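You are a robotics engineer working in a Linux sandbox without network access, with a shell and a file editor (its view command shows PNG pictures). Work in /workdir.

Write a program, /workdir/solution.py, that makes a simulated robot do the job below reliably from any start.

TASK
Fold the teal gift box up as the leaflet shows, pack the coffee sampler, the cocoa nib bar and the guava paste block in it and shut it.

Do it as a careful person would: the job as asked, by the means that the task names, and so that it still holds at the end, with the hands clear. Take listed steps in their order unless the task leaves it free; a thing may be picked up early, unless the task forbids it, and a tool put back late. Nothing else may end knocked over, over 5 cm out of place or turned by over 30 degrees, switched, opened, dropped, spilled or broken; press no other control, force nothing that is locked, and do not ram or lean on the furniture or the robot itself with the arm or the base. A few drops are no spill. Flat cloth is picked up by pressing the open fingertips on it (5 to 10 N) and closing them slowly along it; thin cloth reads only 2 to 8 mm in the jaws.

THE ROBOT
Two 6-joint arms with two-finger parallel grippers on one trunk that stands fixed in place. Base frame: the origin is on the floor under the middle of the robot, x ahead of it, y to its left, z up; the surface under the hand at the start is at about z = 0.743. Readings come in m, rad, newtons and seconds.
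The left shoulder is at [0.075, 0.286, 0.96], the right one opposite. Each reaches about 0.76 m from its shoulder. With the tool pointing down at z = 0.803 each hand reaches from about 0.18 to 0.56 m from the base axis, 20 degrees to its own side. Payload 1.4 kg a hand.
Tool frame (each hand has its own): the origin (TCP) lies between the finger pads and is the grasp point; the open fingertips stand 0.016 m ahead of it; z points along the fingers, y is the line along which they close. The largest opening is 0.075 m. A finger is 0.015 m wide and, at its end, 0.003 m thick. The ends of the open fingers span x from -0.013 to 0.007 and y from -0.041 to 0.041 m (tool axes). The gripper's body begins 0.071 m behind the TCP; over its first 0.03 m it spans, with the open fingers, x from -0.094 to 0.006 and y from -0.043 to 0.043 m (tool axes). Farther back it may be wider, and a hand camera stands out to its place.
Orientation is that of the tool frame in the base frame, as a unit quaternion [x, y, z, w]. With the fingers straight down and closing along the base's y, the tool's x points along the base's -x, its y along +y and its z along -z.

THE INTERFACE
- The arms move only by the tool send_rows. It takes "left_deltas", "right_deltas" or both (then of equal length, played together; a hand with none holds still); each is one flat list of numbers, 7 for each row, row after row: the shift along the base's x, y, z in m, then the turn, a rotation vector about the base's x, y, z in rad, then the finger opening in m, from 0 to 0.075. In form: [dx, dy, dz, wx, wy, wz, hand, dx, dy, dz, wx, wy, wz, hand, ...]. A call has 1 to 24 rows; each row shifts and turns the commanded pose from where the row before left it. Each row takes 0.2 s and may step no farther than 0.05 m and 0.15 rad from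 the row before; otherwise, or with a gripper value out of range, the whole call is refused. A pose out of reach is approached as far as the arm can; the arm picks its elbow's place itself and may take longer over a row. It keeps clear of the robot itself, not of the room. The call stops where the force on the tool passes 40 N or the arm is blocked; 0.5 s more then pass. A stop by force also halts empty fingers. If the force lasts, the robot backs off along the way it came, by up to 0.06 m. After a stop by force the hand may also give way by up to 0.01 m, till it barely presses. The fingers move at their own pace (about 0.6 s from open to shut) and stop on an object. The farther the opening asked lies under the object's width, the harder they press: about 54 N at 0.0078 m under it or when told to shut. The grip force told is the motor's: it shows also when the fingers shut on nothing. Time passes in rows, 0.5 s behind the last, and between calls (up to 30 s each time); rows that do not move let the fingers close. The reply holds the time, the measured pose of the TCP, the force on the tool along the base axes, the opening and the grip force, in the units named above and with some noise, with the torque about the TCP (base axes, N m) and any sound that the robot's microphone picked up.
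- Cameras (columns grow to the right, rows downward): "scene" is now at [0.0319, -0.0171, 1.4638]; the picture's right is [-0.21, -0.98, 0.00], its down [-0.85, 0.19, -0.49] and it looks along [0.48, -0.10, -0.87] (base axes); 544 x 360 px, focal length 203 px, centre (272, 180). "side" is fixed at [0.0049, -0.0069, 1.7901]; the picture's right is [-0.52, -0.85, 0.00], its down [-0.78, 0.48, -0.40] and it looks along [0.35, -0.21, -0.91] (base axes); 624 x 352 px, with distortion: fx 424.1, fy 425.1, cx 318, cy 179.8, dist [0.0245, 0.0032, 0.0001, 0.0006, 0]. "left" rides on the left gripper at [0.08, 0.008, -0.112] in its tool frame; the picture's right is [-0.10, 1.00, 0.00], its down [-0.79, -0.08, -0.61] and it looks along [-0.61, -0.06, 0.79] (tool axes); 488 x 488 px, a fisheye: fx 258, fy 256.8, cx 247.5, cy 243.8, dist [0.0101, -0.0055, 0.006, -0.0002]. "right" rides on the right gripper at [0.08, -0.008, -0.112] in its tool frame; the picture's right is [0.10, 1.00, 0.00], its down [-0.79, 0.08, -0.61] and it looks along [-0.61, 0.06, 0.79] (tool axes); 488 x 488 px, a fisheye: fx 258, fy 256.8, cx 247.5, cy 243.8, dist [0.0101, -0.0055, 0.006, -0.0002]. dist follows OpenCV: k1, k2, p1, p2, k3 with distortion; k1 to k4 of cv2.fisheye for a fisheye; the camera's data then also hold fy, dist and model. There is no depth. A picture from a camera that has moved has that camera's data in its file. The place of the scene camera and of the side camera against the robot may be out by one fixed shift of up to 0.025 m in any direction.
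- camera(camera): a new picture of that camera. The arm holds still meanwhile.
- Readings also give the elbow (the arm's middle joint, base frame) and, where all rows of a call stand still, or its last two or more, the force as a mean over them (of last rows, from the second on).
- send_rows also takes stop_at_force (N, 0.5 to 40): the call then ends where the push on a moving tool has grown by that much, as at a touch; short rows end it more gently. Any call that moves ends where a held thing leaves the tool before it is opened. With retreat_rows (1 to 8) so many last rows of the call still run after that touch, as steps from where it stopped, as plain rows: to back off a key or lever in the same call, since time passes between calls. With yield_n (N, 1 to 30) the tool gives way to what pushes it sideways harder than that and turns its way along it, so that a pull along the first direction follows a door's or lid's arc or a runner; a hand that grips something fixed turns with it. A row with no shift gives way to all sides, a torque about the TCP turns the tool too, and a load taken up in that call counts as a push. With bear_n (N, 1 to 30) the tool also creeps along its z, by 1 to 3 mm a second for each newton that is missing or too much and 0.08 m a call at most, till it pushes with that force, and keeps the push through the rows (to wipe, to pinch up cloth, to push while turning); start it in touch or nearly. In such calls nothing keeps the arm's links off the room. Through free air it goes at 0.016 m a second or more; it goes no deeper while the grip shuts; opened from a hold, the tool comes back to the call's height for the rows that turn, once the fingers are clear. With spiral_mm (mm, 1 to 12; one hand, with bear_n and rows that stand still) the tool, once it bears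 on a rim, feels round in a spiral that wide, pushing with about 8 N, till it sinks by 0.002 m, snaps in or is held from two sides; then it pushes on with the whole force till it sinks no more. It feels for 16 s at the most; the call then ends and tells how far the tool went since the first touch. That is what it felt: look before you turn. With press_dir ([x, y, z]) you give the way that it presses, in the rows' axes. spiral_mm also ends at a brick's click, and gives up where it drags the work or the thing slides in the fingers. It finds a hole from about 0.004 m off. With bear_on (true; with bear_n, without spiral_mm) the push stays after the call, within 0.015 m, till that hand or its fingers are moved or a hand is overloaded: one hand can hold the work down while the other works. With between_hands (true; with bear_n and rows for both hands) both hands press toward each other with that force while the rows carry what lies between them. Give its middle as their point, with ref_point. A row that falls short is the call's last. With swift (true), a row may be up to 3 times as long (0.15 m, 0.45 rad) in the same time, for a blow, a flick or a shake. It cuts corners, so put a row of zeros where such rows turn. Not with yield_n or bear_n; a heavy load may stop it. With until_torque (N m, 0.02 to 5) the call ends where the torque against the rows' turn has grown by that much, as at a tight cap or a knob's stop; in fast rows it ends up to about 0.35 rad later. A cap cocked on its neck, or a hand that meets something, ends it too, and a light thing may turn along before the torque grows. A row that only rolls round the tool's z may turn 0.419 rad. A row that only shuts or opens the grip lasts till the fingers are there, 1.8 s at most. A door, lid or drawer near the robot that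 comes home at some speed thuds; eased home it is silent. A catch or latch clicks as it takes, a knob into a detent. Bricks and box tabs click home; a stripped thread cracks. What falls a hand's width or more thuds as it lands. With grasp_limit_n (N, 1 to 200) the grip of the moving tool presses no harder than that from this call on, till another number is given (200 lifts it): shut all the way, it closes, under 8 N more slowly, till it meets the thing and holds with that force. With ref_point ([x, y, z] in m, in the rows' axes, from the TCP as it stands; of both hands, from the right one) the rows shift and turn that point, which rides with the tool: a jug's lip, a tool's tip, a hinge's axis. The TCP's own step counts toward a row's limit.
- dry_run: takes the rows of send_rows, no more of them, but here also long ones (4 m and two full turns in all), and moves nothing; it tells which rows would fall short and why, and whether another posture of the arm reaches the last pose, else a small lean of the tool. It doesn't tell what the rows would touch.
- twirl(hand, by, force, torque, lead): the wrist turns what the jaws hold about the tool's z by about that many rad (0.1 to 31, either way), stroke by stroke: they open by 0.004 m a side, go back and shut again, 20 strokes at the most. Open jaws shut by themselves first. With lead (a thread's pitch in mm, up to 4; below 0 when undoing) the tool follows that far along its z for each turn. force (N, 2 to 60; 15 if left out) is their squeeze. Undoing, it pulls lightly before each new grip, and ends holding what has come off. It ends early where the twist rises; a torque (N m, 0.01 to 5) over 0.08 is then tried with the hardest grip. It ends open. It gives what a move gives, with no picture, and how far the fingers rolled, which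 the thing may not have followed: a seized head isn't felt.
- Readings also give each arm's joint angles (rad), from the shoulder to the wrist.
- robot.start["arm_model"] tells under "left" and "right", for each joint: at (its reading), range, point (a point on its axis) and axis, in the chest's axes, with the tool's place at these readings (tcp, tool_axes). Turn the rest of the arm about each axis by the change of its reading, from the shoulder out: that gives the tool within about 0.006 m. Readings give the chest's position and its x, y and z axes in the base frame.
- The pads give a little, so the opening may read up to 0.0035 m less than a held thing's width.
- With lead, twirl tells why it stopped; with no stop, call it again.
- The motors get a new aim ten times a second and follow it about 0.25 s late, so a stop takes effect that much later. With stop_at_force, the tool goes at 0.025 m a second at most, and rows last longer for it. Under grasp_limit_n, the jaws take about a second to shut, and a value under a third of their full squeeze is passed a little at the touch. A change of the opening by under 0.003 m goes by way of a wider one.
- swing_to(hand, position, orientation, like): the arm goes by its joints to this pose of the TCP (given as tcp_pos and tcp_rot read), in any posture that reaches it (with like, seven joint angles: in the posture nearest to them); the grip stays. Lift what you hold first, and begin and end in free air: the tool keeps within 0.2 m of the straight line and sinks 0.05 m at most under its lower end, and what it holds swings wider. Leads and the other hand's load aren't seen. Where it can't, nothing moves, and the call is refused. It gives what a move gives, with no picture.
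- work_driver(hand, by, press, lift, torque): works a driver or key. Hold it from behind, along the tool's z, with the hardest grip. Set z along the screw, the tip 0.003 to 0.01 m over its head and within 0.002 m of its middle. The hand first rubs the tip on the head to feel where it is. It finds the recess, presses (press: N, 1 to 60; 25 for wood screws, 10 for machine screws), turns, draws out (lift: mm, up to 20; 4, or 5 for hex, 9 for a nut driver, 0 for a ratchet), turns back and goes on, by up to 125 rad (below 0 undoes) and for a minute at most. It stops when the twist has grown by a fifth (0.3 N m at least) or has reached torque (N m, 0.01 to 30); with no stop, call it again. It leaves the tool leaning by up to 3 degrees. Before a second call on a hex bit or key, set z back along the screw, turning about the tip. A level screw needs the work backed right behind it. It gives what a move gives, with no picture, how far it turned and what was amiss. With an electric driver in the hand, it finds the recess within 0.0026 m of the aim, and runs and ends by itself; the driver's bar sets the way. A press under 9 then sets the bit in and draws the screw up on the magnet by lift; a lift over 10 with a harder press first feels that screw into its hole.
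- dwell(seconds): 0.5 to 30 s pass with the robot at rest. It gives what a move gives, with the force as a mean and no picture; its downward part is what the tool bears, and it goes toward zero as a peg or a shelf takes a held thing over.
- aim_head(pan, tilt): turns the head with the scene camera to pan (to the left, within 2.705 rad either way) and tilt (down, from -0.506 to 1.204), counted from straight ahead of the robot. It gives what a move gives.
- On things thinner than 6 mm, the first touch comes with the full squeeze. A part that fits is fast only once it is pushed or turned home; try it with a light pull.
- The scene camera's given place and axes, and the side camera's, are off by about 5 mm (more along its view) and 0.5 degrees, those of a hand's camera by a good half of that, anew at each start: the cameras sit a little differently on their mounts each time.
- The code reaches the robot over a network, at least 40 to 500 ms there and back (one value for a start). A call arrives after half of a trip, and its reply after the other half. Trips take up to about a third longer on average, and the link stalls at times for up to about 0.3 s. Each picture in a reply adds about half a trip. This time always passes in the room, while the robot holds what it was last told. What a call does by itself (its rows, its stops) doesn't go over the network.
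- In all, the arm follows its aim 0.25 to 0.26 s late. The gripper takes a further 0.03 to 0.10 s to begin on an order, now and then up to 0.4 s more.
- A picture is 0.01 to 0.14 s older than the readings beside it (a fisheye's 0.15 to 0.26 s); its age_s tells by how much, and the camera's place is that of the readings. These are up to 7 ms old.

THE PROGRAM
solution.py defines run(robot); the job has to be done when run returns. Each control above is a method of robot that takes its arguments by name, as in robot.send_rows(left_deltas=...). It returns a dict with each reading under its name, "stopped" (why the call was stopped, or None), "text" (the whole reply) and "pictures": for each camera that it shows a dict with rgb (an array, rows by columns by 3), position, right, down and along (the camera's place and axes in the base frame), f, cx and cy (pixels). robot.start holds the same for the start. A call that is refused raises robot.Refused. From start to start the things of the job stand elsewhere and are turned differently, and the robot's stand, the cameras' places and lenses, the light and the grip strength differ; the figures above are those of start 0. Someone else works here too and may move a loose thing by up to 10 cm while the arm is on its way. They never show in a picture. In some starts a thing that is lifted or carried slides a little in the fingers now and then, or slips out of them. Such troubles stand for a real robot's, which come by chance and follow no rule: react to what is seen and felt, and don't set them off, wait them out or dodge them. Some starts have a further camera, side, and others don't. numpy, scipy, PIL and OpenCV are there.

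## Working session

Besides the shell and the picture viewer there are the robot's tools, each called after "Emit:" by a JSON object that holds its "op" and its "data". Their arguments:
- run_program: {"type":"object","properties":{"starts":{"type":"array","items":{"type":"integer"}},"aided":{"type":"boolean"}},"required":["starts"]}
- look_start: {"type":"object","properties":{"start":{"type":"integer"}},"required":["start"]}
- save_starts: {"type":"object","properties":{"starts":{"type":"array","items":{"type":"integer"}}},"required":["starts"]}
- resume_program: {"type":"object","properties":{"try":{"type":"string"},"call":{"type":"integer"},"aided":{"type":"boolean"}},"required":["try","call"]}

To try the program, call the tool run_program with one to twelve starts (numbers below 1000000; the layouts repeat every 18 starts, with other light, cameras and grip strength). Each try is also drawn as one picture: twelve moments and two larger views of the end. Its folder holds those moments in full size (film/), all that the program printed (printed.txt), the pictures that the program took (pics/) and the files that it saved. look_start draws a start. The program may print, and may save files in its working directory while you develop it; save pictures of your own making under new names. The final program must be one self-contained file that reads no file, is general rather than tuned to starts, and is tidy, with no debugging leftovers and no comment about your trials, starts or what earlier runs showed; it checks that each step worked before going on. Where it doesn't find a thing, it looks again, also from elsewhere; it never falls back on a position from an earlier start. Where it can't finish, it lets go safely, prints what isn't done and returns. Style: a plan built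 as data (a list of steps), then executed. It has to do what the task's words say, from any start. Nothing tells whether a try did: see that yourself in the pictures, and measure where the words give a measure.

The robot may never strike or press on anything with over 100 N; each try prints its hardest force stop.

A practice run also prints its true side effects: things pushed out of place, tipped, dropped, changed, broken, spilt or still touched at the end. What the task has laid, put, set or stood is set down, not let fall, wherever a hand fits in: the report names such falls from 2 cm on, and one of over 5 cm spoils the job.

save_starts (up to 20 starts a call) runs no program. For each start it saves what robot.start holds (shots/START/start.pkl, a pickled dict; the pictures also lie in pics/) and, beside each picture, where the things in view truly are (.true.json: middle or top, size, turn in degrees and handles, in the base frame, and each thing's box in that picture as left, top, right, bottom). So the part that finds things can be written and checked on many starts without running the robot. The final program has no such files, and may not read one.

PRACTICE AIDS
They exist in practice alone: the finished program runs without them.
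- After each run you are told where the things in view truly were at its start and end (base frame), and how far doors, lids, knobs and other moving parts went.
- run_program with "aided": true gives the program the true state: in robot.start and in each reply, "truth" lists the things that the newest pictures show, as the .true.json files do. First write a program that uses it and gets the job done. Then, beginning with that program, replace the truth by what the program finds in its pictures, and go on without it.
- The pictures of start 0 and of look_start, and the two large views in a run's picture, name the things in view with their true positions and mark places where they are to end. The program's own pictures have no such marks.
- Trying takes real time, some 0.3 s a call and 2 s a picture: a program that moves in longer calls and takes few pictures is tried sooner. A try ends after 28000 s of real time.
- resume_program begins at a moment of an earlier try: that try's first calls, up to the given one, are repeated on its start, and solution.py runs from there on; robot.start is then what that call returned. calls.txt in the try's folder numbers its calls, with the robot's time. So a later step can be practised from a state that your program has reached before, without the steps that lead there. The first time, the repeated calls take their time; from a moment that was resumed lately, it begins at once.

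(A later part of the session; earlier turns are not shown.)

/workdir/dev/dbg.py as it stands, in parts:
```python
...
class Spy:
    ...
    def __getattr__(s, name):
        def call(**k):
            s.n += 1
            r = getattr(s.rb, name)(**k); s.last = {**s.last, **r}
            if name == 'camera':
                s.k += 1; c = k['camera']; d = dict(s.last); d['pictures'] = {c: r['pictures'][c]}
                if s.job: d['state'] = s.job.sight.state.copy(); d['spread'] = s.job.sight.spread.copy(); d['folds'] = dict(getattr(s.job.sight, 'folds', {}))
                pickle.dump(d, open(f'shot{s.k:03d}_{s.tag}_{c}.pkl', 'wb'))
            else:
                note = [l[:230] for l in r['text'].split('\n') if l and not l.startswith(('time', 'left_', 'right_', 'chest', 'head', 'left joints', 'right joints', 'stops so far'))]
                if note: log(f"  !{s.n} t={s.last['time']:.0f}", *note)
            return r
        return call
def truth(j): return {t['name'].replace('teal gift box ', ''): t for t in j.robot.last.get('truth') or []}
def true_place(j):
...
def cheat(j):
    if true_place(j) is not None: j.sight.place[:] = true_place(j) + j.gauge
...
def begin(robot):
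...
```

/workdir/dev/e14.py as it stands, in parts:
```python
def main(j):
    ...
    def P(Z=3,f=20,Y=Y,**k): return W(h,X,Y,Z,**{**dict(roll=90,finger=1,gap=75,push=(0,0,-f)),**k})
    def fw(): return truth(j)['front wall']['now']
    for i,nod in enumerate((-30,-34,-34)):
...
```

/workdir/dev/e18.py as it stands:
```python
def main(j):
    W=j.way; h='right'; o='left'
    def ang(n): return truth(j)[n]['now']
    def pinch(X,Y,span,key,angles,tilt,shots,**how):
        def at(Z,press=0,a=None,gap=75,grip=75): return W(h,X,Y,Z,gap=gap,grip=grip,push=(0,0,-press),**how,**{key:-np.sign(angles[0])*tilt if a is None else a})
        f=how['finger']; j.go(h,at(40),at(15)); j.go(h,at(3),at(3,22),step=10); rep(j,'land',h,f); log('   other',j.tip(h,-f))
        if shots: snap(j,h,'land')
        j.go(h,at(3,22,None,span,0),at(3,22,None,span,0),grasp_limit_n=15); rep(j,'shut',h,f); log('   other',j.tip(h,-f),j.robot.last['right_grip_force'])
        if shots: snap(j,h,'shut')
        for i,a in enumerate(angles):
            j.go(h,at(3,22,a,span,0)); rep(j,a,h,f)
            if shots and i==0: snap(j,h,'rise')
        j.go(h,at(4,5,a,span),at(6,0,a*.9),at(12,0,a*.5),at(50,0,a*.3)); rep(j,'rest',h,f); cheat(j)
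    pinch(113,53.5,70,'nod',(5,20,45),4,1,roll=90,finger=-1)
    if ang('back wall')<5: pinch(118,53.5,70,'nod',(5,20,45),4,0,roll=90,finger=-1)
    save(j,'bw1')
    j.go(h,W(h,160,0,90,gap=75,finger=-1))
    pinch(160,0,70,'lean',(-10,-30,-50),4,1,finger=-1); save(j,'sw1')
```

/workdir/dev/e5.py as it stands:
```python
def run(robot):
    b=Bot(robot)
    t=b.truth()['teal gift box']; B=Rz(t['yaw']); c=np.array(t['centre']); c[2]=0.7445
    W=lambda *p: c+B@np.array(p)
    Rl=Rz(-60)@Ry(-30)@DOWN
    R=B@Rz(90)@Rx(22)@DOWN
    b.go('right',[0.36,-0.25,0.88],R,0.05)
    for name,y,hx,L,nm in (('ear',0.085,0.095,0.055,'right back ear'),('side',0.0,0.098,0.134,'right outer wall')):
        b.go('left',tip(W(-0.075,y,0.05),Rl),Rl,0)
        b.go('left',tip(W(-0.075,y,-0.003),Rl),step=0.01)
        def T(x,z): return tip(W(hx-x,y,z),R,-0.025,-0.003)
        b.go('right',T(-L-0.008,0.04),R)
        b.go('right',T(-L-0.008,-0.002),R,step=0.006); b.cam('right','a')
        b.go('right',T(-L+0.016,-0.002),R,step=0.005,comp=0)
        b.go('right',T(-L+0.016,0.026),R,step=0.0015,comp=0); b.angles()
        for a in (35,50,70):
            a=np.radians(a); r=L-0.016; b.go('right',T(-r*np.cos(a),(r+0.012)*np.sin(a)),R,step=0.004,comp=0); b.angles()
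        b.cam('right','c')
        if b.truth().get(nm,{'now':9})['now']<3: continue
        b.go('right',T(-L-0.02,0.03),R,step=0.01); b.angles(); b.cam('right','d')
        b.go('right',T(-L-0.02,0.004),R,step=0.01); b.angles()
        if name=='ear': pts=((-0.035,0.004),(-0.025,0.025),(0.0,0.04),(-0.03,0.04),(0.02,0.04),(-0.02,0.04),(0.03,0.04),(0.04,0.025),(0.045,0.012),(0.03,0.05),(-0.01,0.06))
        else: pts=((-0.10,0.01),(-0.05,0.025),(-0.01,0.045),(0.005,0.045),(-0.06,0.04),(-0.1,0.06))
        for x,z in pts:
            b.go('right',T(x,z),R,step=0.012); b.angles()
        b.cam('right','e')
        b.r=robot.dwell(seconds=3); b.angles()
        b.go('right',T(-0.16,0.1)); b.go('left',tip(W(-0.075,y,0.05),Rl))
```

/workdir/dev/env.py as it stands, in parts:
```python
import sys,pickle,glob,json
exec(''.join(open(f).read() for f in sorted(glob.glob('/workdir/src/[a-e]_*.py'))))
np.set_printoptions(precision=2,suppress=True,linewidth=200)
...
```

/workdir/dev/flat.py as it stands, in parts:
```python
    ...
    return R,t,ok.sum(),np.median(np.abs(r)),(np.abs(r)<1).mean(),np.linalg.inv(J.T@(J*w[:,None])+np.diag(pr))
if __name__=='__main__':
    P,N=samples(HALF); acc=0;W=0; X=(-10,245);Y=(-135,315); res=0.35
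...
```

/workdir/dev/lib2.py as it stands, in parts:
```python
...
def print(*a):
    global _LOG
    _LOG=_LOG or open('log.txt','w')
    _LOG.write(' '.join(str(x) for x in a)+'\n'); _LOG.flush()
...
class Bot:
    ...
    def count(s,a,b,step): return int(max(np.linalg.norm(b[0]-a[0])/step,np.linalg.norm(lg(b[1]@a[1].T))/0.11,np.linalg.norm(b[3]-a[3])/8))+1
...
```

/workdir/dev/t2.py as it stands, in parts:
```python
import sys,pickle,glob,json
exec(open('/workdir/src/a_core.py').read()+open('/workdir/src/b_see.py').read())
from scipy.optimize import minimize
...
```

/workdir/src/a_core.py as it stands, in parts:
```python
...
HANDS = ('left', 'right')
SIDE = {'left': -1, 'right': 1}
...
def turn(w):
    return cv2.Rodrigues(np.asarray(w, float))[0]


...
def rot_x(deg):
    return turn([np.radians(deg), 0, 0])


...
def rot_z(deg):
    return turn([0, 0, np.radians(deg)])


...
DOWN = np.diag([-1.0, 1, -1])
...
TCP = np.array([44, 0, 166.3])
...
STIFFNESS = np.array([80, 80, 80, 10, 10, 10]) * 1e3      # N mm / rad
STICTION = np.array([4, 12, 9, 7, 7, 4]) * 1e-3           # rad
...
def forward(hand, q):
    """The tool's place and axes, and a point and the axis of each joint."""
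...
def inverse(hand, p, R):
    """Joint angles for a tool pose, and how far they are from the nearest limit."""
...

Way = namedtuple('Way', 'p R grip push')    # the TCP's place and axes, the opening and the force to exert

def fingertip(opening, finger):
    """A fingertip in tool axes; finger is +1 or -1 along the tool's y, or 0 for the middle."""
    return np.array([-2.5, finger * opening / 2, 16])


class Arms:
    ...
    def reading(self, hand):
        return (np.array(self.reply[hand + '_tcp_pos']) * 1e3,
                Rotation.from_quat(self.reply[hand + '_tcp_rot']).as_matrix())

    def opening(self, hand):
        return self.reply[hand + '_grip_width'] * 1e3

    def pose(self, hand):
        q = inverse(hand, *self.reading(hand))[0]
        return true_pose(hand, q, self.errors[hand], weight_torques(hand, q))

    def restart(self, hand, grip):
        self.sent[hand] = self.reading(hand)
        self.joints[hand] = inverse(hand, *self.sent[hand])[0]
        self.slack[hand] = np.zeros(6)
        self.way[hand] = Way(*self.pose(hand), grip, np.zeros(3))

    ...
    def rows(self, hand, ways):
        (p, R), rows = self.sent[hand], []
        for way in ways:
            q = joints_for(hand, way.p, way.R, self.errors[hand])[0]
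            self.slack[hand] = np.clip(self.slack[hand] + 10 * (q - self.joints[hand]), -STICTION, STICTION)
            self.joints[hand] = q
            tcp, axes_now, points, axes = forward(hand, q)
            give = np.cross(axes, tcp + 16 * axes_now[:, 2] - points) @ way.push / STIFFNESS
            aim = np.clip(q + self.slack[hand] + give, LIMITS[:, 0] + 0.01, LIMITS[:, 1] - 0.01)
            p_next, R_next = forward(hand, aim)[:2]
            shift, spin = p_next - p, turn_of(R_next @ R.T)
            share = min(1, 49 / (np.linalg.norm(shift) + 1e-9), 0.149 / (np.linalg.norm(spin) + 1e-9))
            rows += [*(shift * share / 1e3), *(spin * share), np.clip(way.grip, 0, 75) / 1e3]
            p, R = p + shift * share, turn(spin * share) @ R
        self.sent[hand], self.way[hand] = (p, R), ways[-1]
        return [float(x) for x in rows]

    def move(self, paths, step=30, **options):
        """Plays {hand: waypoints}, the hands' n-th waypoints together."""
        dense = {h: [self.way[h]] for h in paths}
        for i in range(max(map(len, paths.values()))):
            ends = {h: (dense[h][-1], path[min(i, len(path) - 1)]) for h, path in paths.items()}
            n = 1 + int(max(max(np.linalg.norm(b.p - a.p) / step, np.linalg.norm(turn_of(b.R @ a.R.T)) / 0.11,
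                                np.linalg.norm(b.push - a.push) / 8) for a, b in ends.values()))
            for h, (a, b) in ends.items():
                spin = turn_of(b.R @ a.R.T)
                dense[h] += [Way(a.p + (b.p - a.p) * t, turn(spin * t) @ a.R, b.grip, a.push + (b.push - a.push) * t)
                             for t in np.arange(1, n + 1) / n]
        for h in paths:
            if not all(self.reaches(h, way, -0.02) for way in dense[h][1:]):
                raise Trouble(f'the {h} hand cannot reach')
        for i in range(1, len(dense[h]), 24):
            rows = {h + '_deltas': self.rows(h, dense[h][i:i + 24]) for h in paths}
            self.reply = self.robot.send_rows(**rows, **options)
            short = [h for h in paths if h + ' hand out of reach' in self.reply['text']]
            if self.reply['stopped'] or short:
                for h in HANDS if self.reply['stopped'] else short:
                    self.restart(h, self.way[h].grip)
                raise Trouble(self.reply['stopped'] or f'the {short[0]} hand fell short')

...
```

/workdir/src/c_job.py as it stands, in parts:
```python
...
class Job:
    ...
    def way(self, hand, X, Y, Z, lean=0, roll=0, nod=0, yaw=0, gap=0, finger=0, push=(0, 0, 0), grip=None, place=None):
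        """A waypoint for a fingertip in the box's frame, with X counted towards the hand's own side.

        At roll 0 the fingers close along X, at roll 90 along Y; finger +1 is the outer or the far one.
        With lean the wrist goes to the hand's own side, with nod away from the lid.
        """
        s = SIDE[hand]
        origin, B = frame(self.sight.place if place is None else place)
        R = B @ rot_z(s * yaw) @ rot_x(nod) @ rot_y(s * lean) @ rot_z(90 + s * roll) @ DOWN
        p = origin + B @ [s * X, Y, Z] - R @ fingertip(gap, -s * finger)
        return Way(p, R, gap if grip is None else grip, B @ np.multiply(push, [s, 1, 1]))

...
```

View /workdir/pics/a.png

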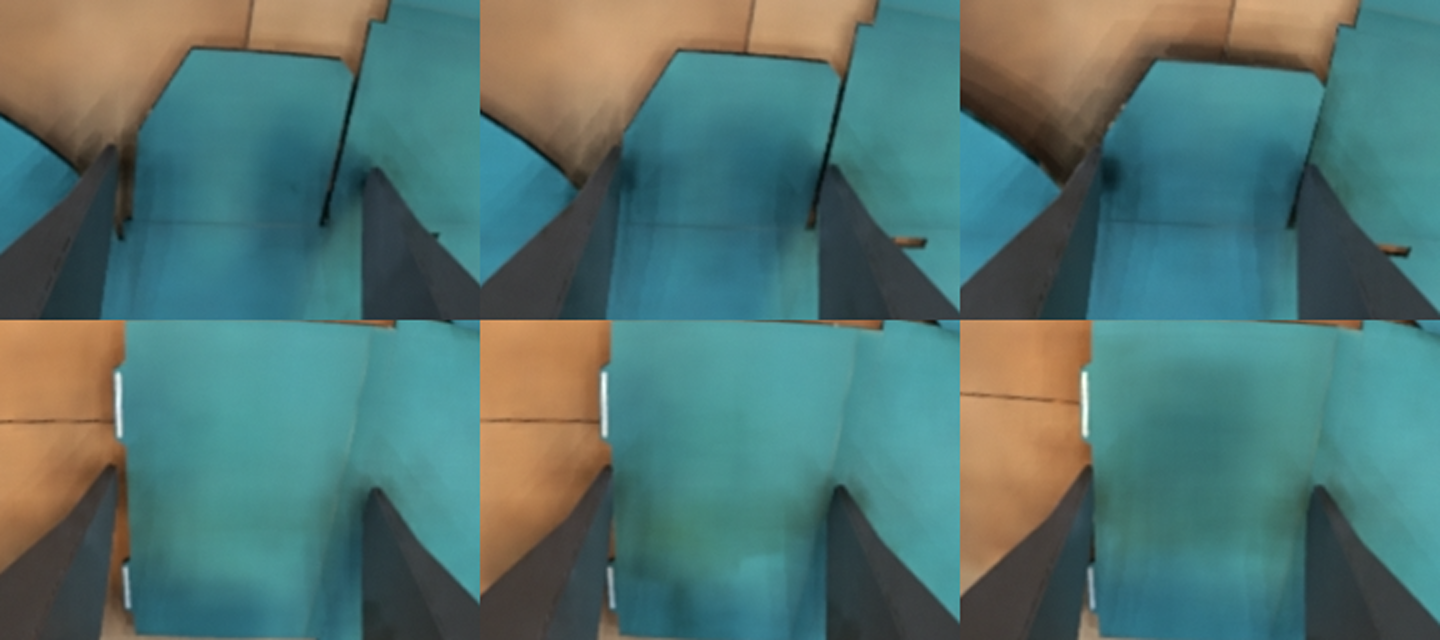

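```bash
cd /workdir/dev; cat > rep.py <<'EOF'
"""My own rough physics stand-in (from measured sizes), for designing moves."""
import mujoco,sys,pickle,glob,os,io,traceback
SRC=''.join(open(f).read() for f in sorted(glob.glob('/workdir/src/[a-e]_*.py')))
exec(SRC)
np.set_printoptions(precision=1,suppress=True,linewidth=200)
from scipy.spatial import ConvexHull
S=lambda v:' '.join(f'{x:.6g}' for x in np.ravel(v))
def panels():
    P=[('base',None,(0,0),None,[(-96.6,-60),(96.6,-60),(96.6,60),(-96.6,60)])]
    R=lambda x0,x1,y0,y1:[(x0,y0),(x1,y0),(x1,y1),(x0,y1)]
    P+=[('front wall','base',(0,-61.5),(-1,0,0),R(-93.5,93.5,-125.3,-63)),('back wall','base',(0,61.5),(1,0,0),R(-93.5,93.5,63,125.1)),
        ('lid','back wall',(0,126.6),(1,0,0),R(-85.7,85.7,128.1,244.6)),('tuck flap','lid',(0,246.1),(1,0,0),[(-81,247.6),(81,247.6),(81,286),(72,301.5),(63,304),(-63,304),(-72,301.5),(-81,286)])]
    for s,n in((1,'right'),(-1,'left')):
        M=lambda p:[(s*x,y) for x,y in p]; ax=(0,-s,0)
        for t,w in((-1,'front'),(1,'back')): P.append((f'{n} {w} ear',w+' wall',(s*95,0),ax,M([(x,t*y) for x,y in[(96.5,64),(147,64),(150,67),(150,107.5),(126,122),(96.5,124)]])))
        P+=[(n+' outer wall','base',(s*98.1,0),ax,M(R(99.6,161.7,-62.5,62.5))),(n+' wall top',n+' outer wall',(s*163.2,0),ax,M(R(164.7,168.5,-58.7,58.7))),
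            (n+' inner wall',n+' wall top',(s*170,0),ax,M([(171.5,-58.7),(230,-56),(230,56),(171.5,58.7)])),
            (n+' lid wing','lid',(s*87.2,0),ax,M([(88.7,128.5),(99,131.5),(110,137.5),(120,147),(128,157),(141,179),(141,219),(88.7,238)]))]
    return P
PAN=panels(); SEC=[(0,-9,4,2),(28,-36,5,6.5),(45,-60,5,14),(58,-92,6,21),(80,-92,6,24)]
GOODS={'coffee sampler':(46,85,20),'cocoa nib bar':(40,88,16),'guava paste block':(42,70,17)}
def build(place,goods,mu):
    meshes=[]; verts={}
    def mesh(name,v,attr): v=np.array(v,float)/1e3; meshes.append(f'<mesh name="{name}" vertex="{S(v)}"/>'); return f'<geom name="{name}" type="mesh" mesh="{name}" {attr}/>'
    def panel(name):
        _,par,o,ax,poly=next(p for p in PAN if p[0]==name); po=next((p[2] for p in PAN if p[0]==par),None)
        g=mesh(name,[(x-o[0],y-o[1],z) for x,y in poly for z in(-1.5,1.5)],'density="160" contype="1" conaffinity="1"'); kids=''.join(panel(p[0]) for p in PAN if p[1]==name)
        if par is None: return f'<body name="base" pos="{place[0]/1e3} {place[1]/1e3} 0.7445" euler="0 0 {np.radians(place[2])}"><freejoint/>{g}{kids}</body>'
        L=np.ptp(np.array(poly)@np.abs(ax[:2])); k=0.25*L/190; hi=1.65 if 'top' in name or 'inner' in name else 3.05
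        return f'<body name="{name}" pos="{(o[0]-po[0])/1e3} {(o[1]-po[1])/1e3} 0"><joint name="{name}" axis="{S(ax)}" stiffness="{k}" damping="{k*.03}" armature="2e-5" range="-1.7 {hi}"/>{g}{kids}</body>'
    def arm(h):
        q0=np.array([0,0,np.pi/2,0,np.pi/2,0]); p,R,P,A=forward(h,q0); x=''; prev=np.zeros(3)
        for i in range(6):
            kp=STIFFNESS[i]/1e3; x+=f'<body name="{h}{i}" pos="{S((P[i]-prev)/1e3)}"><inertial pos="0 0 0" mass="{[1,1,1,.4,.3,.3][i]}" diaginertia=".002 .002 .002"/><joint name="{h}{i}" axis="{S(A[i])}" stiffness="{kp}" damping="{kp*.07}" frictionloss="{kp*STICTION[i]}" solreffriction=".004 1" solimpfriction=".99 .999 .001" armature="{.03 if i<3 else .003}"/>'; prev=P[i]
            if i in(3,4): x+=f'<geom name="{h[0]}wrist{i}" type="sphere" size=".04" contype="1" conaffinity="1"/>'
        a='contype="1" conaffinity="1" mass=".03"'; x+=f'<body name="{h}" pos="{S((p-prev)/1e3)}" quat="{S(np.roll(Rotation.from_matrix(R).as_quat(),1))}">'
        bx=lambda n,x0,x1,y0,y1,h0,h1:mesh(h[0]+n,[(X,Y,16-H) for X in(x0,x1) for Y in(y0,y1) for H in(h0,h1)],a); c=-8*SIDE[h]
        x+=bx('palm',-94,6,-43,43,84,117)+bx('motor',-74,-14,-30,30,117,160)+bx('cam',66,106,c-17,c+17,116,156)+bx('stalk',-14,70,c-8,c+8,135,152)
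        for s in(1,-1):
            x+=f'<body name="{h}f{s}"><joint name="{h}f{s}" type="slide" axis="0 {s} 0" range="-.001 .0376" damping="150" armature="1"/>'
            for i in range(4): x+=mesh(f'{h[0]}F{"+" if s*-SIDE[h]>0 else "-"}{i}',[(X,s*Y,16-H) for H,x0,x1,t in SEC[i:i+2] for X in(x0,x1) for Y in(0,t)],a+f' friction="{mu[1]}"')
            x+='</body>'
        return x+'</body>'*7
    body=panel('base')+arm('left')+arm('right')
    for n,(x,y,a) in goods.items(): body+=f'<body name="{n}" pos="{x/1e3} {y/1e3} {.743+GOODS[n][2]/2e3}" euler="0 0 {np.radians(a)}"><freejoint/><geom name="{n}" type="box" size="{S(np.array(GOODS[n])/2e3)}" mass=".05"/></body>'
    eq=''.join(f'<joint joint1="{h}f1" joint2="{h}f-1" solref=".004 1"/>' for h in HANDS); ex=''.join(f'<exclude body1="{h}f1" body2="{h}f-1"/><exclude body1="{h}" body2="{h}4"/><exclude body1="{h}" body2="{h}3"/><exclude body1="{h}3" body2="{h}4"/><exclude body1="{h} outer wall" body2="{h} inner wall"/>' for h in HANDS)
    return f'''<mujoco><compiler angle="radian"/><option timestep="0.001" integrator="implicitfast" cone="elliptic" impratio="10"/><default><geom friction="{mu[0]}" solref=".003 1" solimp=".99 .999 .0005"/></default><asset>{''.join(meshes)}</asset>
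<worldbody><geom name="table" type="plane" size="1 1 .1" pos="0 0 .743" friction="{mu[2]}"/><geom name="platform" type="box" size=".15 .5 .008" pos="0 0 .885"/>{body}</worldbody><equality>{eq}</equality><contact>{ex}</contact></mujoco>'''
short=lambda n:''.join(w[0] for w in n.split()).upper() if ' ' in n else n
class Sim:
    Refused=RuntimeError
    def __init__(s,place=(350,0,-90),folds={},goods={},seed=None,mu=(.6,.9,.7),err=1.):
        s.m=m=mujoco.MjModel.from_xml_string(build(place,goods,mu)); s.d=d=mujoco.MjData(m); s.goods=goods
        s.cr=[p[0] for p in PAN[1:]]; s.ci=np.array([m.joint(n).qposadr[0] for n in s.cr]); s.cmd={}; s.lim=dict(left=54.,right=54.); s.g={}; s.hits={}; s.frames=[]; s.lock=set(); s.off={}
        s.q0=np.array([0,0,np.pi/2,0,np.pi/2,0]); s.qi={h:m.joint(h+'0').qposadr[0]+np.arange(6) for h in HANDS}; s.vi={h:m.joint(h+'0').dofadr[0]+np.arange(6) for h in HANDS}
        for n,a in folds.items(): i=s.ci[[short(c) for c in s.cr].index(n)]; d.qpos[i]=m.qpos_spring[i]=np.radians(a)
        rng=np.random.default_rng(seed)
        for h in HANDS:
            s.cmd[h]=(np.array([300,-290.*SIDE[h],960]),DOWN); q=inverse(h,*s.cmd[h])[0]; d.qpos[s.qi[h]]=m.qpos_spring[s.qi[h]]=q-s.q0; s.g[h]=75
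            for f in(1,-1): d.joint(f'{h}f{f}').qpos=.0375
            s.off[h]=np.zeros(6) if seed is None else rng.normal(size=6)*[.003,.002,.002,.004,.004,.008]*err
        s.gj={h:[m.joint(f'{h}f{f}') for f in(1,-1)] for h in HANDS}; s.armv=np.concatenate([np.r_[s.vi[h],[j.dofadr[0] for j in s.gj[h]]] for h in HANDS]); s.names=[m.geom(i).name for i in range(m.ngeom)]
        s.aim={h:d.qpos[s.qi[h]].copy() for h in HANDS}; mujoco.mj_forward(m,d); s.tick(10); s.start=s.reply()
    def force(s,h):
        q=s.d.qpos[s.qi[h]]; p,R,P,A=forward(h,q+s.q0); J=np.vstack([np.cross(A,p-P).T/1e3,A.T]); return -np.linalg.lstsq(J.T,STIFFNESS/1e3*(s.m.qpos_spring[s.qi[h]]-q),rcond=.01)[0]
    def tick(s,n):
        m,d=s.m,s.d; f=np.zeros(6)
        for _ in range(n):
            d.qfrc_applied[s.armv]=d.qfrc_bias[s.armv]
            for h in HANDS:
                m.qpos_spring[s.qi[h]]+=(s.aim[h]-m.qpos_spring[s.qi[h]])*.07; g=sum(d.qpos[j.qposadr[0]] for j in s.gj[h])*1e3; e=s.g[h]-g-(8 if s.g[h]<.5 else 0)
                for j in s.gj[h]: d.qfrc_applied[j.dofadr[0]]+=np.clip(e*(3 if abs(e)<2 else 6.9),-s.lim[h],20)
            th=d.qpos[s.ci]; st=m.qpos_spring[s.ci]; y=.24; tgt=np.where(th>y,.57*(th-y),-9); slow=np.where(th>y,.72*(th-y),-9)
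            st=np.maximum(st,tgt); st+=np.maximum(slow-st,0)*.01/15; st=np.where(th<st-y,st-(st-y-th)*.02,st)
            for h in HANDS:
                i=[s.cr.index(f'{h} {n}') for n in('outer wall','wall top','inner wall')]
                if h in s.lock or th[i].min()>1.47 and th[i].sum()>4.62: s.lock.add(h); st[i]=np.pi/2; m.jnt_stiffness[[m.joint(s.cr[k]).id for k in i]]=5
            m.qpos_spring[s.ci]=st; mujoco.mj_step(m,d,10)
            if _%5==0:
                for k,(a,b) in enumerate(d.contact.geom):
                    a,b=s.names[a],s.names[b]; hand=lambda n:n[0] in'lr' and ' ' not in n and n!='lid'
                    if hand(b): a,b=b,a
                    if hand(a): mujoco.mj_contactForce(m,d,k,f); key=(a[:3] if a[1]=='F' and a[3] in'01' else a)+':'+short(b); s.hits[key]=max(s.hits.get(key,0),f[0])
    def reply(s,stopped=None):
        d=s.d; r=dict(time=d.time,stopped=stopped,text=stopped or'',pictures={})
        for h in HANDS:
            p,R=forward(h,d.qpos[s.qi[h]]+s.q0-s.off[h])[:2]; F=s.force(h); r.update({h+'_tcp_pos':p/1e3,h+'_tcp_rot':Rotation.from_matrix(R).as_quat(),h+'_force':F[:3],h+'_torque':F[3:],h+'_grip_width':sum(d.qpos[j.qposadr[0]] for j in s.gj[h]),h+'_grip_force':0})
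        T=[]
        for n in['base',*s.goods]: b=d.body(n); R=b.xmat.reshape(3,3); T.append(dict(name='teal gift box' if n=='base' else n,centre=b.xpos.round(4),yaw=round(np.degrees(np.arctan2(R[1,0],R[0,0])),1),tilt=int(np.degrees(np.arccos(min(1,R[2,2]))))))
        r['truth']=T+[dict(name='teal gift box '+n,now=np.degrees(d.qpos[i])) for n,i in zip(s.cr,s.ci)]; return r
    def send_rows(s,grasp_limit_n=None,**k):
        D={h:np.reshape(k[h+'_deltas'],(-1,7)) for h in HANDS if h+'_deltas' in k}; s.tick(10)
        for i in range(len(next(iter(D.values())))):
            for t in range(2):
                for h,r in D.items():
                    if grasp_limit_n: s.lim[h]=min(54,grasp_limit_n*.8)
                    p,R=s.cmd[h]; s.cmd[h]=(p+r[i,:3]*500,turn(r[i,3:6]/2)@R); s.aim[h]=inverse(h,*s.cmd[h])[0]-s.q0+s.off[h]; s.g[h]=r[i,6]*1e3
                s.tick(10)
            if any(np.linalg.norm(s.force(h)[:3])>40 for h in HANDS):
                for h in HANDS: s.aim[h]=s.d.qpos[s.qi[h]].copy(); s.cmd[h]=forward(h,s.aim[h]+s.q0-s.off[h])[:2]
                s.tick(50); return s.reply(f'force stop in row {i}')
            if len(D[h])<3 and i==len(D[h])-1 and any(abs(s.g[h]-sum(s.d.qpos[j.qposadr[0]] for j in s.gj[h])*1e3)>3 for h in D): s.tick(80)
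        s.tick(50); return s.reply()
    def dwell(s,seconds):
        s.tick(50); th=s.d.qpos[s.ci]; st=s.m.qpos_spring[s.ci]; s.m.qpos_spring[s.ci]=st+np.maximum(np.where(th>.24,.72*(th-.24),-9)-st,0)*(1-np.exp(-seconds/15)); s.tick(30); s.d.time+=seconds; return s.reply()
    def camera(s,camera): return {'pictures':{camera:None}}
    def aim_head(s,**k): return s.reply()
    def draw(s,tag,views=((-60,25),)):
        m,d=s.m,s.d; c=d.body('base').xpos+[0,0,.07]; out=[]
        for az,el in views:
            V=rot_x(el-90)@rot_z(90+az); im=np.full((300,380,3),235,np.uint8); Z=np.full((300,380),-9.)
            for g in range(2,m.ngeom):
                if m.geom_type[g]==7: i=m.geom_dataid[g]; v=m.mesh_vert[m.mesh_vertadr[i]:][:m.mesh_vertnum[i]]
                elif m.geom_type[g]==6: v=np.array([[a,b,e] for a in(-1,1) for b in(-1,1) for e in(-1,1)])*m.geom_size[g]
                else: continue
                v=(v@d.geom_xmat[g].reshape(3,3).T+d.geom_xpos[g]-c)@V.T; H=ConvexHull(v); n=s.names[g]; col=np.array((200,190,60) if n in s.cr+['base'] else (60,60,220) if n in s.goods else (120,120,120) if n[0]=='r' else (110,150,190))
                for t,e in zip(H.simplices,H.equations):
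                    if e[2]<.02: continue
                    k=np.zeros((300,380),np.uint8); cv2.fillConvexPoly(k,np.int32(v[t,:2]*[850,-850]+[190,160]),1); y,x=np.nonzero(k); z=np.minimum(-(e[0]*(x-190)/850-e[1]*(y-160)/850+e[3])/e[2],v[t,2].max()); ok=z>Z[y,x]
                    Z[y[ok],x[ok]]=z[ok]; im[y[ok],x[ok]]=col*(.65+.35*e[:3]@[.4,.7,.6])
            im[(np.abs(cv2.Laplacian(Z,-1))>.012)]=30; cv2.putText(im,str(tag),(3,14),0,.5,(0,0,0)); s.frames.append(im)
DBG=open('/workdir/dev/dbg.py').read(); exec(DBG); _rep=rep; QUIET=False; DRAW=(); VIEWS=((-60,25),)
def log(*a):
    if not QUIET: print(*a)
def rep(j,tag='',hand=None,finger=0):
    s=j.robot.rb; _rep(j,tag,hand,finger)
    if s.hits: log('       ',*[f'{k}={v:.0f}' for k,v in s.hits.items() if v>.3]); s.hits={}
    if str(tag) in DRAW: s.draw(tag,VIEWS)
def snap(*a): pass
def save(*a): pass
def start(**k):
    j=begin(Sim(**k)); j.sight.state[:]=0; j.gauge=np.zeros(3); cheat(j)
    for h in HANDS: j.arms.restart(h,75)
    return j
def show(j,cols=4):
    F=j.robot.rb.frames
    if F: F+=[F[0]*0]*(-len(F)%cols); cv2.imwrite('/workdir/pics/a.png',np.vstack([np.hstack(F[i:i+cols]) for i in range(0,len(F),cols)]))
def attempt(j,f,*a,**k):
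    try: f(j,*a,**k)
    except Trouble as e: log('TROUBLE',e,traceback.format_exc().count('\n') and traceback.extract_tb(sys.exc_info()[2])[1].lineno); rep(j,'trouble')
if __name__=='__main__': exec(sys.stdin.read())
EOF
cd ../src; python3 - <<'EOF'
s=open('a_core.py').read()
s=s.replace("Way = namedtuple('Way', 'p R grip push')    # the TCP's place and axes, the opening and the force to exert","# A waypoint: the TCP's place and axes, the opening, the force to exert and its point in tool axes.\nWay = namedtuple('Way', 'p R grip push point', defaults=(np.zeros(3), np.zeros(3)))")
s=s.replace("tcp + 16 * axes_now[:, 2] - points","tcp + axes_now @ way.point - points").replace("Way(*self.pose(hand), grip, np.zeros(3))","Way(*self.pose(hand), grip)")
s=s.replace("b.grip, a.push + (b.push - a.push) * t)\n","b.grip,\n                                 a.push + (b.push - a.push) * t, a.point + (b.point - a.point) * t)\n")
open('a_core.py','w').write(s)
s=open('c_job.py').read()
s=s.replace("        p = origin + B @ [s * X, Y, Z] - R @ fingertip(gap, -s * finger)\n        return Way(p, R, gap if grip is None else grip, B @ np.multiply(push, [s, 1, 1]))","        point = fingertip(gap, -s * finger)\n        return Way(origin + B @ [s * X, Y, Z] - R @ point, R, gap if grip is None else grip,\n                   B @ np.multiply(push, [s, 1, 1]), point)")
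open('c_job.py','w').write(s)
EOF
cd ../dev; time python3 rep.py <<'EOF'
DRAW=('risen','60','122','164')
j=start(place=(370,-20,-84)); attempt(j,fold_front_wall); show(j)
EOF
```

```text
2 land r[ 57 -56   3] g75 F[ 0  1 26] box[370 -20 -84] 
        rF+:base=25
3 shut r[ 57 -58   3] g68 F[ 4 -5 24] box[369 -20 -84] 
        rF+:base=25 rF-:table=3 rF-:FW=14
  !4 t=9 force stop in row 3
TROUBLE force stop in row 3 479
4 trouble  box[371 -19 -84] FW=19
        rF+:base=41 rF-:FW=37 rF+:FW=6
real	0m1.819s
user	0m1.813s
sys	0m0.079s
```

```bash
cd /workdir; ls; ls dev src; wc -l src/*.py dev/*.py; cat src/a_core.py
```

```text
__pycache__
dev
geo.py
pics
runs
shots
solution.py
src
start0
summ.py
dev:
calib.py
cam.py
dbg.py
e1.py
e10.py
e11.py
e12.py
e13.py
e14.py
e15.py
e16.py
e17.py
e18.py
e2.py
e3.py
e4.py
e5.py
e6.py
e7.py
e8.py
e9.py
env.py
fing.py
fitk.py
flat.py
fr.py
kin.py
lg.sh
lib0.py
lib1.py
lib2.py
mk.sh
rect.py
rep.py
sets.pkl
stub.py
t1.py
t2.py
t3.py
v.py

src:
a_core.py
b_see.py
c_job.py
d_steps.py
   227 src/a_core.py
   169 src/b_see.py
    51 src/c_job.py
    47 src/d_steps.py
    29 dev/calib.py
    22 dev/cam.py
    55 dev/dbg.py
    26 dev/e1.py
    38 dev/e10.py
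    37 dev/e11.py
    10 dev/e12.py
    22 dev/e13.py
    25 dev/e14.py
    27 dev/e15.py
    19 dev/e16.py
    12 dev/e17.py
    19 dev/e18.py
    21 dev/e2.py
    19 dev/e3.py
    25 dev/e4.py
    28 dev/e5.py
    35 dev/e6.py
    33 dev/e7.py
    22 dev/e8.py
    22 dev/e9.py
     7 dev/env.py
    24 dev/fing.py
    24 dev/fitk.py
    53 dev/flat.py
    14 dev/fr.py
    35 dev/kin.py
    50 dev/lib0.py
    87 dev/lib1.py
   101 dev/lib2.py
    20 dev/rect.py
   141 dev/rep.py
    28 dev/stub.py
    15 dev/t1.py
    34 dev/t2.py
    21 dev/t3.py
    27 dev/v.py
  1721 total
from collections import namedtuple

import cv2
import numpy as np
from scipy.ndimage import map_coordinates
from scipy.spatial.transform import Rotation

# Lengths are in mm and the angles of poses and creases in degrees, except inside the arm model.
HANDS = ('left', 'right')
SIDE = {'left': -1, 'right': 1}
OTHER = {'left': 'right', 'right': 'left'}
TABLE = 743.0


class Trouble(Exception):
    """A step did not work out."""


# ---------------------------------------------------------------- rotations

def turn(w):
    return cv2.Rodrigues(np.asarray(w, float))[0]


def turn_of(R):
    return Rotation.from_matrix(R).as_rotvec()


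def rot_x(deg):
    return turn([np.radians(deg), 0, 0])


def rot_y(deg):
    return turn([0, np.radians(deg), 0])


def rot_z(deg):
    return turn([0, 0, np.radians(deg)])


def wrap(deg):
    return (deg + 180) % 360 - 180


def sin(deg):
    return np.sin(np.radians(deg))


def cos(deg):
    return np.cos(np.radians(deg))


# ---------------------------------------------------------------- the arms

DOWN = np.diag([-1.0, 1, -1])
FLANGE = np.array([[0, 0, 1.0], [0, 1, 0], [-1, 0, 0]])
UPPER_ARM, FOREARM, WRIST = 264.0, np.array([245.0, 0, 60]), 74.1
TCP = np.array([44, 0, 166.3])
LIMITS = np.array([[-2.58, 3.02], [-1.535, 2.059], [0.035, 3.054],
                   [-1.535, 1.535], [0.035, 3.106], [-2.059, 2.059]])
STIFFNESS = np.array([80, 80, 80, 10, 10, 10]) * 1e3      # N mm / rad
STICTION = np.array([4, 12, 9, 7, 7, 4]) * 1e-3           # rad


def arm_foot(hand):
    return np.array([60, -300 * SIDE[hand], 960.0])


def forward(hand, q):
    """The tool's place and axes, and a point and the axis of each joint."""
    s, foot = SIDE[hand], arm_foot(hand)
    R1 = turn([0, 0, s * q[0]])
    shoulder = foot + 20 * R1[:, 0]
    R2 = R1 @ turn([0, q[1], 0])
    elbow = shoulder + UPPER_ARM * R2[:, 2]
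    R3 = R2 @ turn([0, q[2] - np.pi / 2, 0])
    bend = elbow + R3 @ FOREARM
    R4 = R3 @ turn([0, q[3], 0])
    wrist = bend + WRIST * R4[:, 0]
    R5 = R4 @ turn([0, 0, -s * (q[4] - np.pi / 2)])
    R = R5 @ turn([s * q[5], 0, 0]) @ FLANGE
    points = np.array([foot, shoulder, elbow, bend, wrist, wrist])
    axes = np.array([[0, 0, s], R1[:, 1], R1[:, 1], R1[:, 1], -s * R4[:, 2], s * R5[:, 0]])
    return wrist + R @ TCP, R, points, axes


def inverse(hand, p, R):
    """Joint angles for a tool pose, and how far they are from the nearest limit."""
    s = SIDE[hand]
    wrist = p - R @ TCP - arm_foot(hand)
    bearing = np.arctan2(wrist[1], wrist[0])
    R1 = turn([0, 0, bearing])
    z = R1.T @ R[:, 2]
    swing = np.arcsin(np.clip(z[1], -1, 1))
    pitch = np.arctan2(-z[2], z[0])
    pitch += 2 * np.pi * (pitch < -1.5)
    u = np.hypot(wrist[0], wrist[1]) - 20 - WRIST * np.cos(pitch)
    v = wrist[2] + WRIST * np.sin(pitch)
    fore = np.linalg.norm(FOREARM)
    c = (u * u + v * v - UPPER_ARM ** 2 - fore ** 2) / (2 * UPPER_ARM * fore)
    e = np.arccos(np.clip(c, -1, 1))
    q2 = np.arctan2(u, v) - np.arctan2(fore * np.sin(e), UPPER_ARM + fore * np.cos(e))
    q3 = e + np.arctan2(FOREARM[2], FOREARM[0])
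    rest = (R1 @ turn([0, pitch, 0]) @ turn([0, 0, swing])).T @ R @ FLANGE.T
    q = np.array([s * bearing, q2, q3, pitch - q2 - q3 + np.pi / 2, np.pi / 2 - s * swing,
                  s * np.arctan2(rest[2, 1], rest[1, 1])])
    return q, min((q - LIMITS[:, 0]).min(), (LIMITS[:, 1] - q).min(), 3 * (1 - c))


def weight_torques(hand, q):
    """Rough torques (N m) of the arm's own weight about its joints."""
    p, R, points, axes = forward(hand, q)
    lumps = [((points[1] + points[2]) / 2, 1.0, 1), (points[2], 0.4, 1), ((points[2] + points[3]) / 2, 0.7, 2),
             (points[3], 0.4, 2), (points[4], 0.4, 3), (p - R @ [30, 0, 110], 0.7, 5)]
    return sum((np.cross(at - points, [0, 0, -9.81e-3 * kg]) * axes).sum(1) * (np.arange(6) <= last)
               for at, kg, last in lumps)


# The parts of an arm's error vector, with their usual values and spreads.
ZEROS, SAG, FOOT_SHIFT, FOOT_TILT, EYE_SHIFT, EYE_TILT = (slice(a, b) for a, b in (
    (0, 6), (6, 9), (9, 12), (12, 15), (15, 18), (18, 21)))
SCALE = 21
ARM_USUAL = np.r_[[0] * 6, [0.0015] * 3, [0] * 3, 0, -0.01, 0, [0] * 6, -0.007]
ARM_SPREAD = np.r_[[0.012] * 3, 0.035, 0.035, 0.06, [0.001] * 3, [6] * 3, [0.008] * 3, [2.5] * 3, [0.005] * 3, 0.004]


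def joint_errors(errors, torques):
    return errors[ZEROS] + np.r_[0, errors[SAG] * torques[1:4], 0, 0]


def true_pose(hand, q, errors, torques):
    p, R = forward(hand, q + joint_errors(errors, torques))[:2]
    tilt, foot = turn(errors[FOOT_TILT]), arm_foot(hand)
    return tilt @ (p - foot) * (1 + errors[SCALE]) + foot + errors[FOOT_SHIFT], tilt @ R


def joints_for(hand, p, R, errors):
    """The joint readings at which the tool truly has this pose, and their margin to the limits."""
    tilt, foot = turn(errors[FOOT_TILT]), arm_foot(hand)
    q, margin = inverse(hand, tilt.T @ (p - foot - errors[FOOT_SHIFT]) / (1 + errors[SCALE]) + foot, tilt.T @ R)
    q = q - joint_errors(errors, weight_torques(hand, q))
    return q, min(margin + 0.05, (q - LIMITS[:, 0]).min(), (LIMITS[:, 1] - q).min())


# A waypoint: the TCP's place and axes, the opening, the force to exert and its point in tool axes.
Way = namedtuple('Way', 'p R grip push point', defaults=(np.zeros(3), np.zeros(3)))


def fingertip(opening, finger):
    """A fingertip in tool axes; finger is +1 or -1 along the tool's y, or 0 for the middle."""
    return np.array([-2.5, finger * opening / 2, 16])


class Arms:
    """Moves the hands through waypoints, allowing for the arms' errors, stiction and softness."""

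    def __init__(self, robot):
        self.robot = robot
        self.reply = dict(robot.start)
        self.errors = {h: ARM_USUAL for h in HANDS}
        self.sent, self.joints, self.slack, self.way = {}, {}, {}, {}
        for h in HANDS:
            self.restart(h, min(self.opening(h), 75))

    def reading(self, hand):
        return (np.array(self.reply[hand + '_tcp_pos']) * 1e3,
                Rotation.from_quat(self.reply[hand + '_tcp_rot']).as_matrix())

    def opening(self, hand):
        return self.reply[hand + '_grip_width'] * 1e3

    def pose(self, hand):
        q = inverse(hand, *self.reading(hand))[0]
        return true_pose(hand, q, self.errors[hand], weight_torques(hand, q))

    def restart(self, hand, grip):
        self.sent[hand] = self.reading(hand)
        self.joints[hand] = inverse(hand, *self.sent[hand])[0]
        self.slack[hand] = np.zeros(6)
        self.way[hand] = Way(*self.pose(hand), grip)

    def reaches(self, hand, way, margin=0.03):
        return joints_for(hand, way.p, way.R, self.errors[hand])[1] > margin

    def rows(self, hand, ways):
        (p, R), rows = self.sent[hand], []
        for way in ways:
            q = joints_for(hand, way.p, way.R, self.errors[hand])[0]
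            self.slack[hand] = np.clip(self.slack[hand] + 10 * (q - self.joints[hand]), -STICTION, STICTION)
            self.joints[hand] = q
            tcp, axes_now, points, axes = forward(hand, q)
            give = np.cross(axes, tcp + axes_now @ way.point - points) @ way.push / STIFFNESS
            aim = np.clip(q + self.slack[hand] + give, LIMITS[:, 0] + 0.01, LIMITS[:, 1] - 0.01)
            p_next, R_next = forward(hand, aim)[:2]
            shift, spin = p_next - p, turn_of(R_next @ R.T)
            share = min(1, 49 / (np.linalg.norm(shift) + 1e-9), 0.149 / (np.linalg.norm(spin) + 1e-9))
            rows += [*(shift * share / 1e3), *(spin * share), np.clip(way.grip, 0, 75) / 1e3]
            p, R = p + shift * share, turn(spin * share) @ R
        self.sent[hand], self.way[hand] = (p, R), ways[-1]
        return [float(x) for x in rows]

    def move(self, paths, step=30, **options):
        """Plays {hand: waypoints}, the hands' n-th waypoints together."""
        dense = {h: [self.way[h]] for h in paths}
        for i in range(max(map(len, paths.values()))):
            ends = {h: (dense[h][-1], path[min(i, len(path) - 1)]) for h, path in paths.items()}
            n = 1 + int(max(max(np.linalg.norm(b.p - a.p) / step, np.linalg.norm(turn_of(b.R @ a.R.T)) / 0.11,
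                                np.linalg.norm(b.push - a.push) / 8) for a, b in ends.values()))
            for h, (a, b) in ends.items():
                spin = turn_of(b.R @ a.R.T)
                dense[h] += [Way(a.p + (b.p - a.p) * t, turn(spin * t) @ a.R, b.grip,
                                 a.push + (b.push - a.push) * t, a.point + (b.point - a.point) * t)
                             for t in np.arange(1, n + 1) / n]
        for h in paths:
            if not all(self.reaches(h, way, -0.02) for way in dense[h][1:]):
                raise Trouble(f'the {h} hand cannot reach')
        for i in range(1, len(dense[h]), 24):
            rows = {h + '_deltas': self.rows(h, dense[h][i:i + 24]) for h in paths}
            self.reply = self.robot.send_rows(**rows, **options)
            short = [h for h in paths if h + ' hand out of reach' in self.reply['text']]
            if self.reply['stopped'] or short:
                for h in HANDS if self.reply['stopped'] else short:
                    self.restart(h, self.way[h].grip)
                raise Trouble(self.reply['stopped'] or f'the {short[0]} hand fell short')

    def wait(self, seconds):
        self.reply = self.robot.dwell(seconds=seconds)
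```

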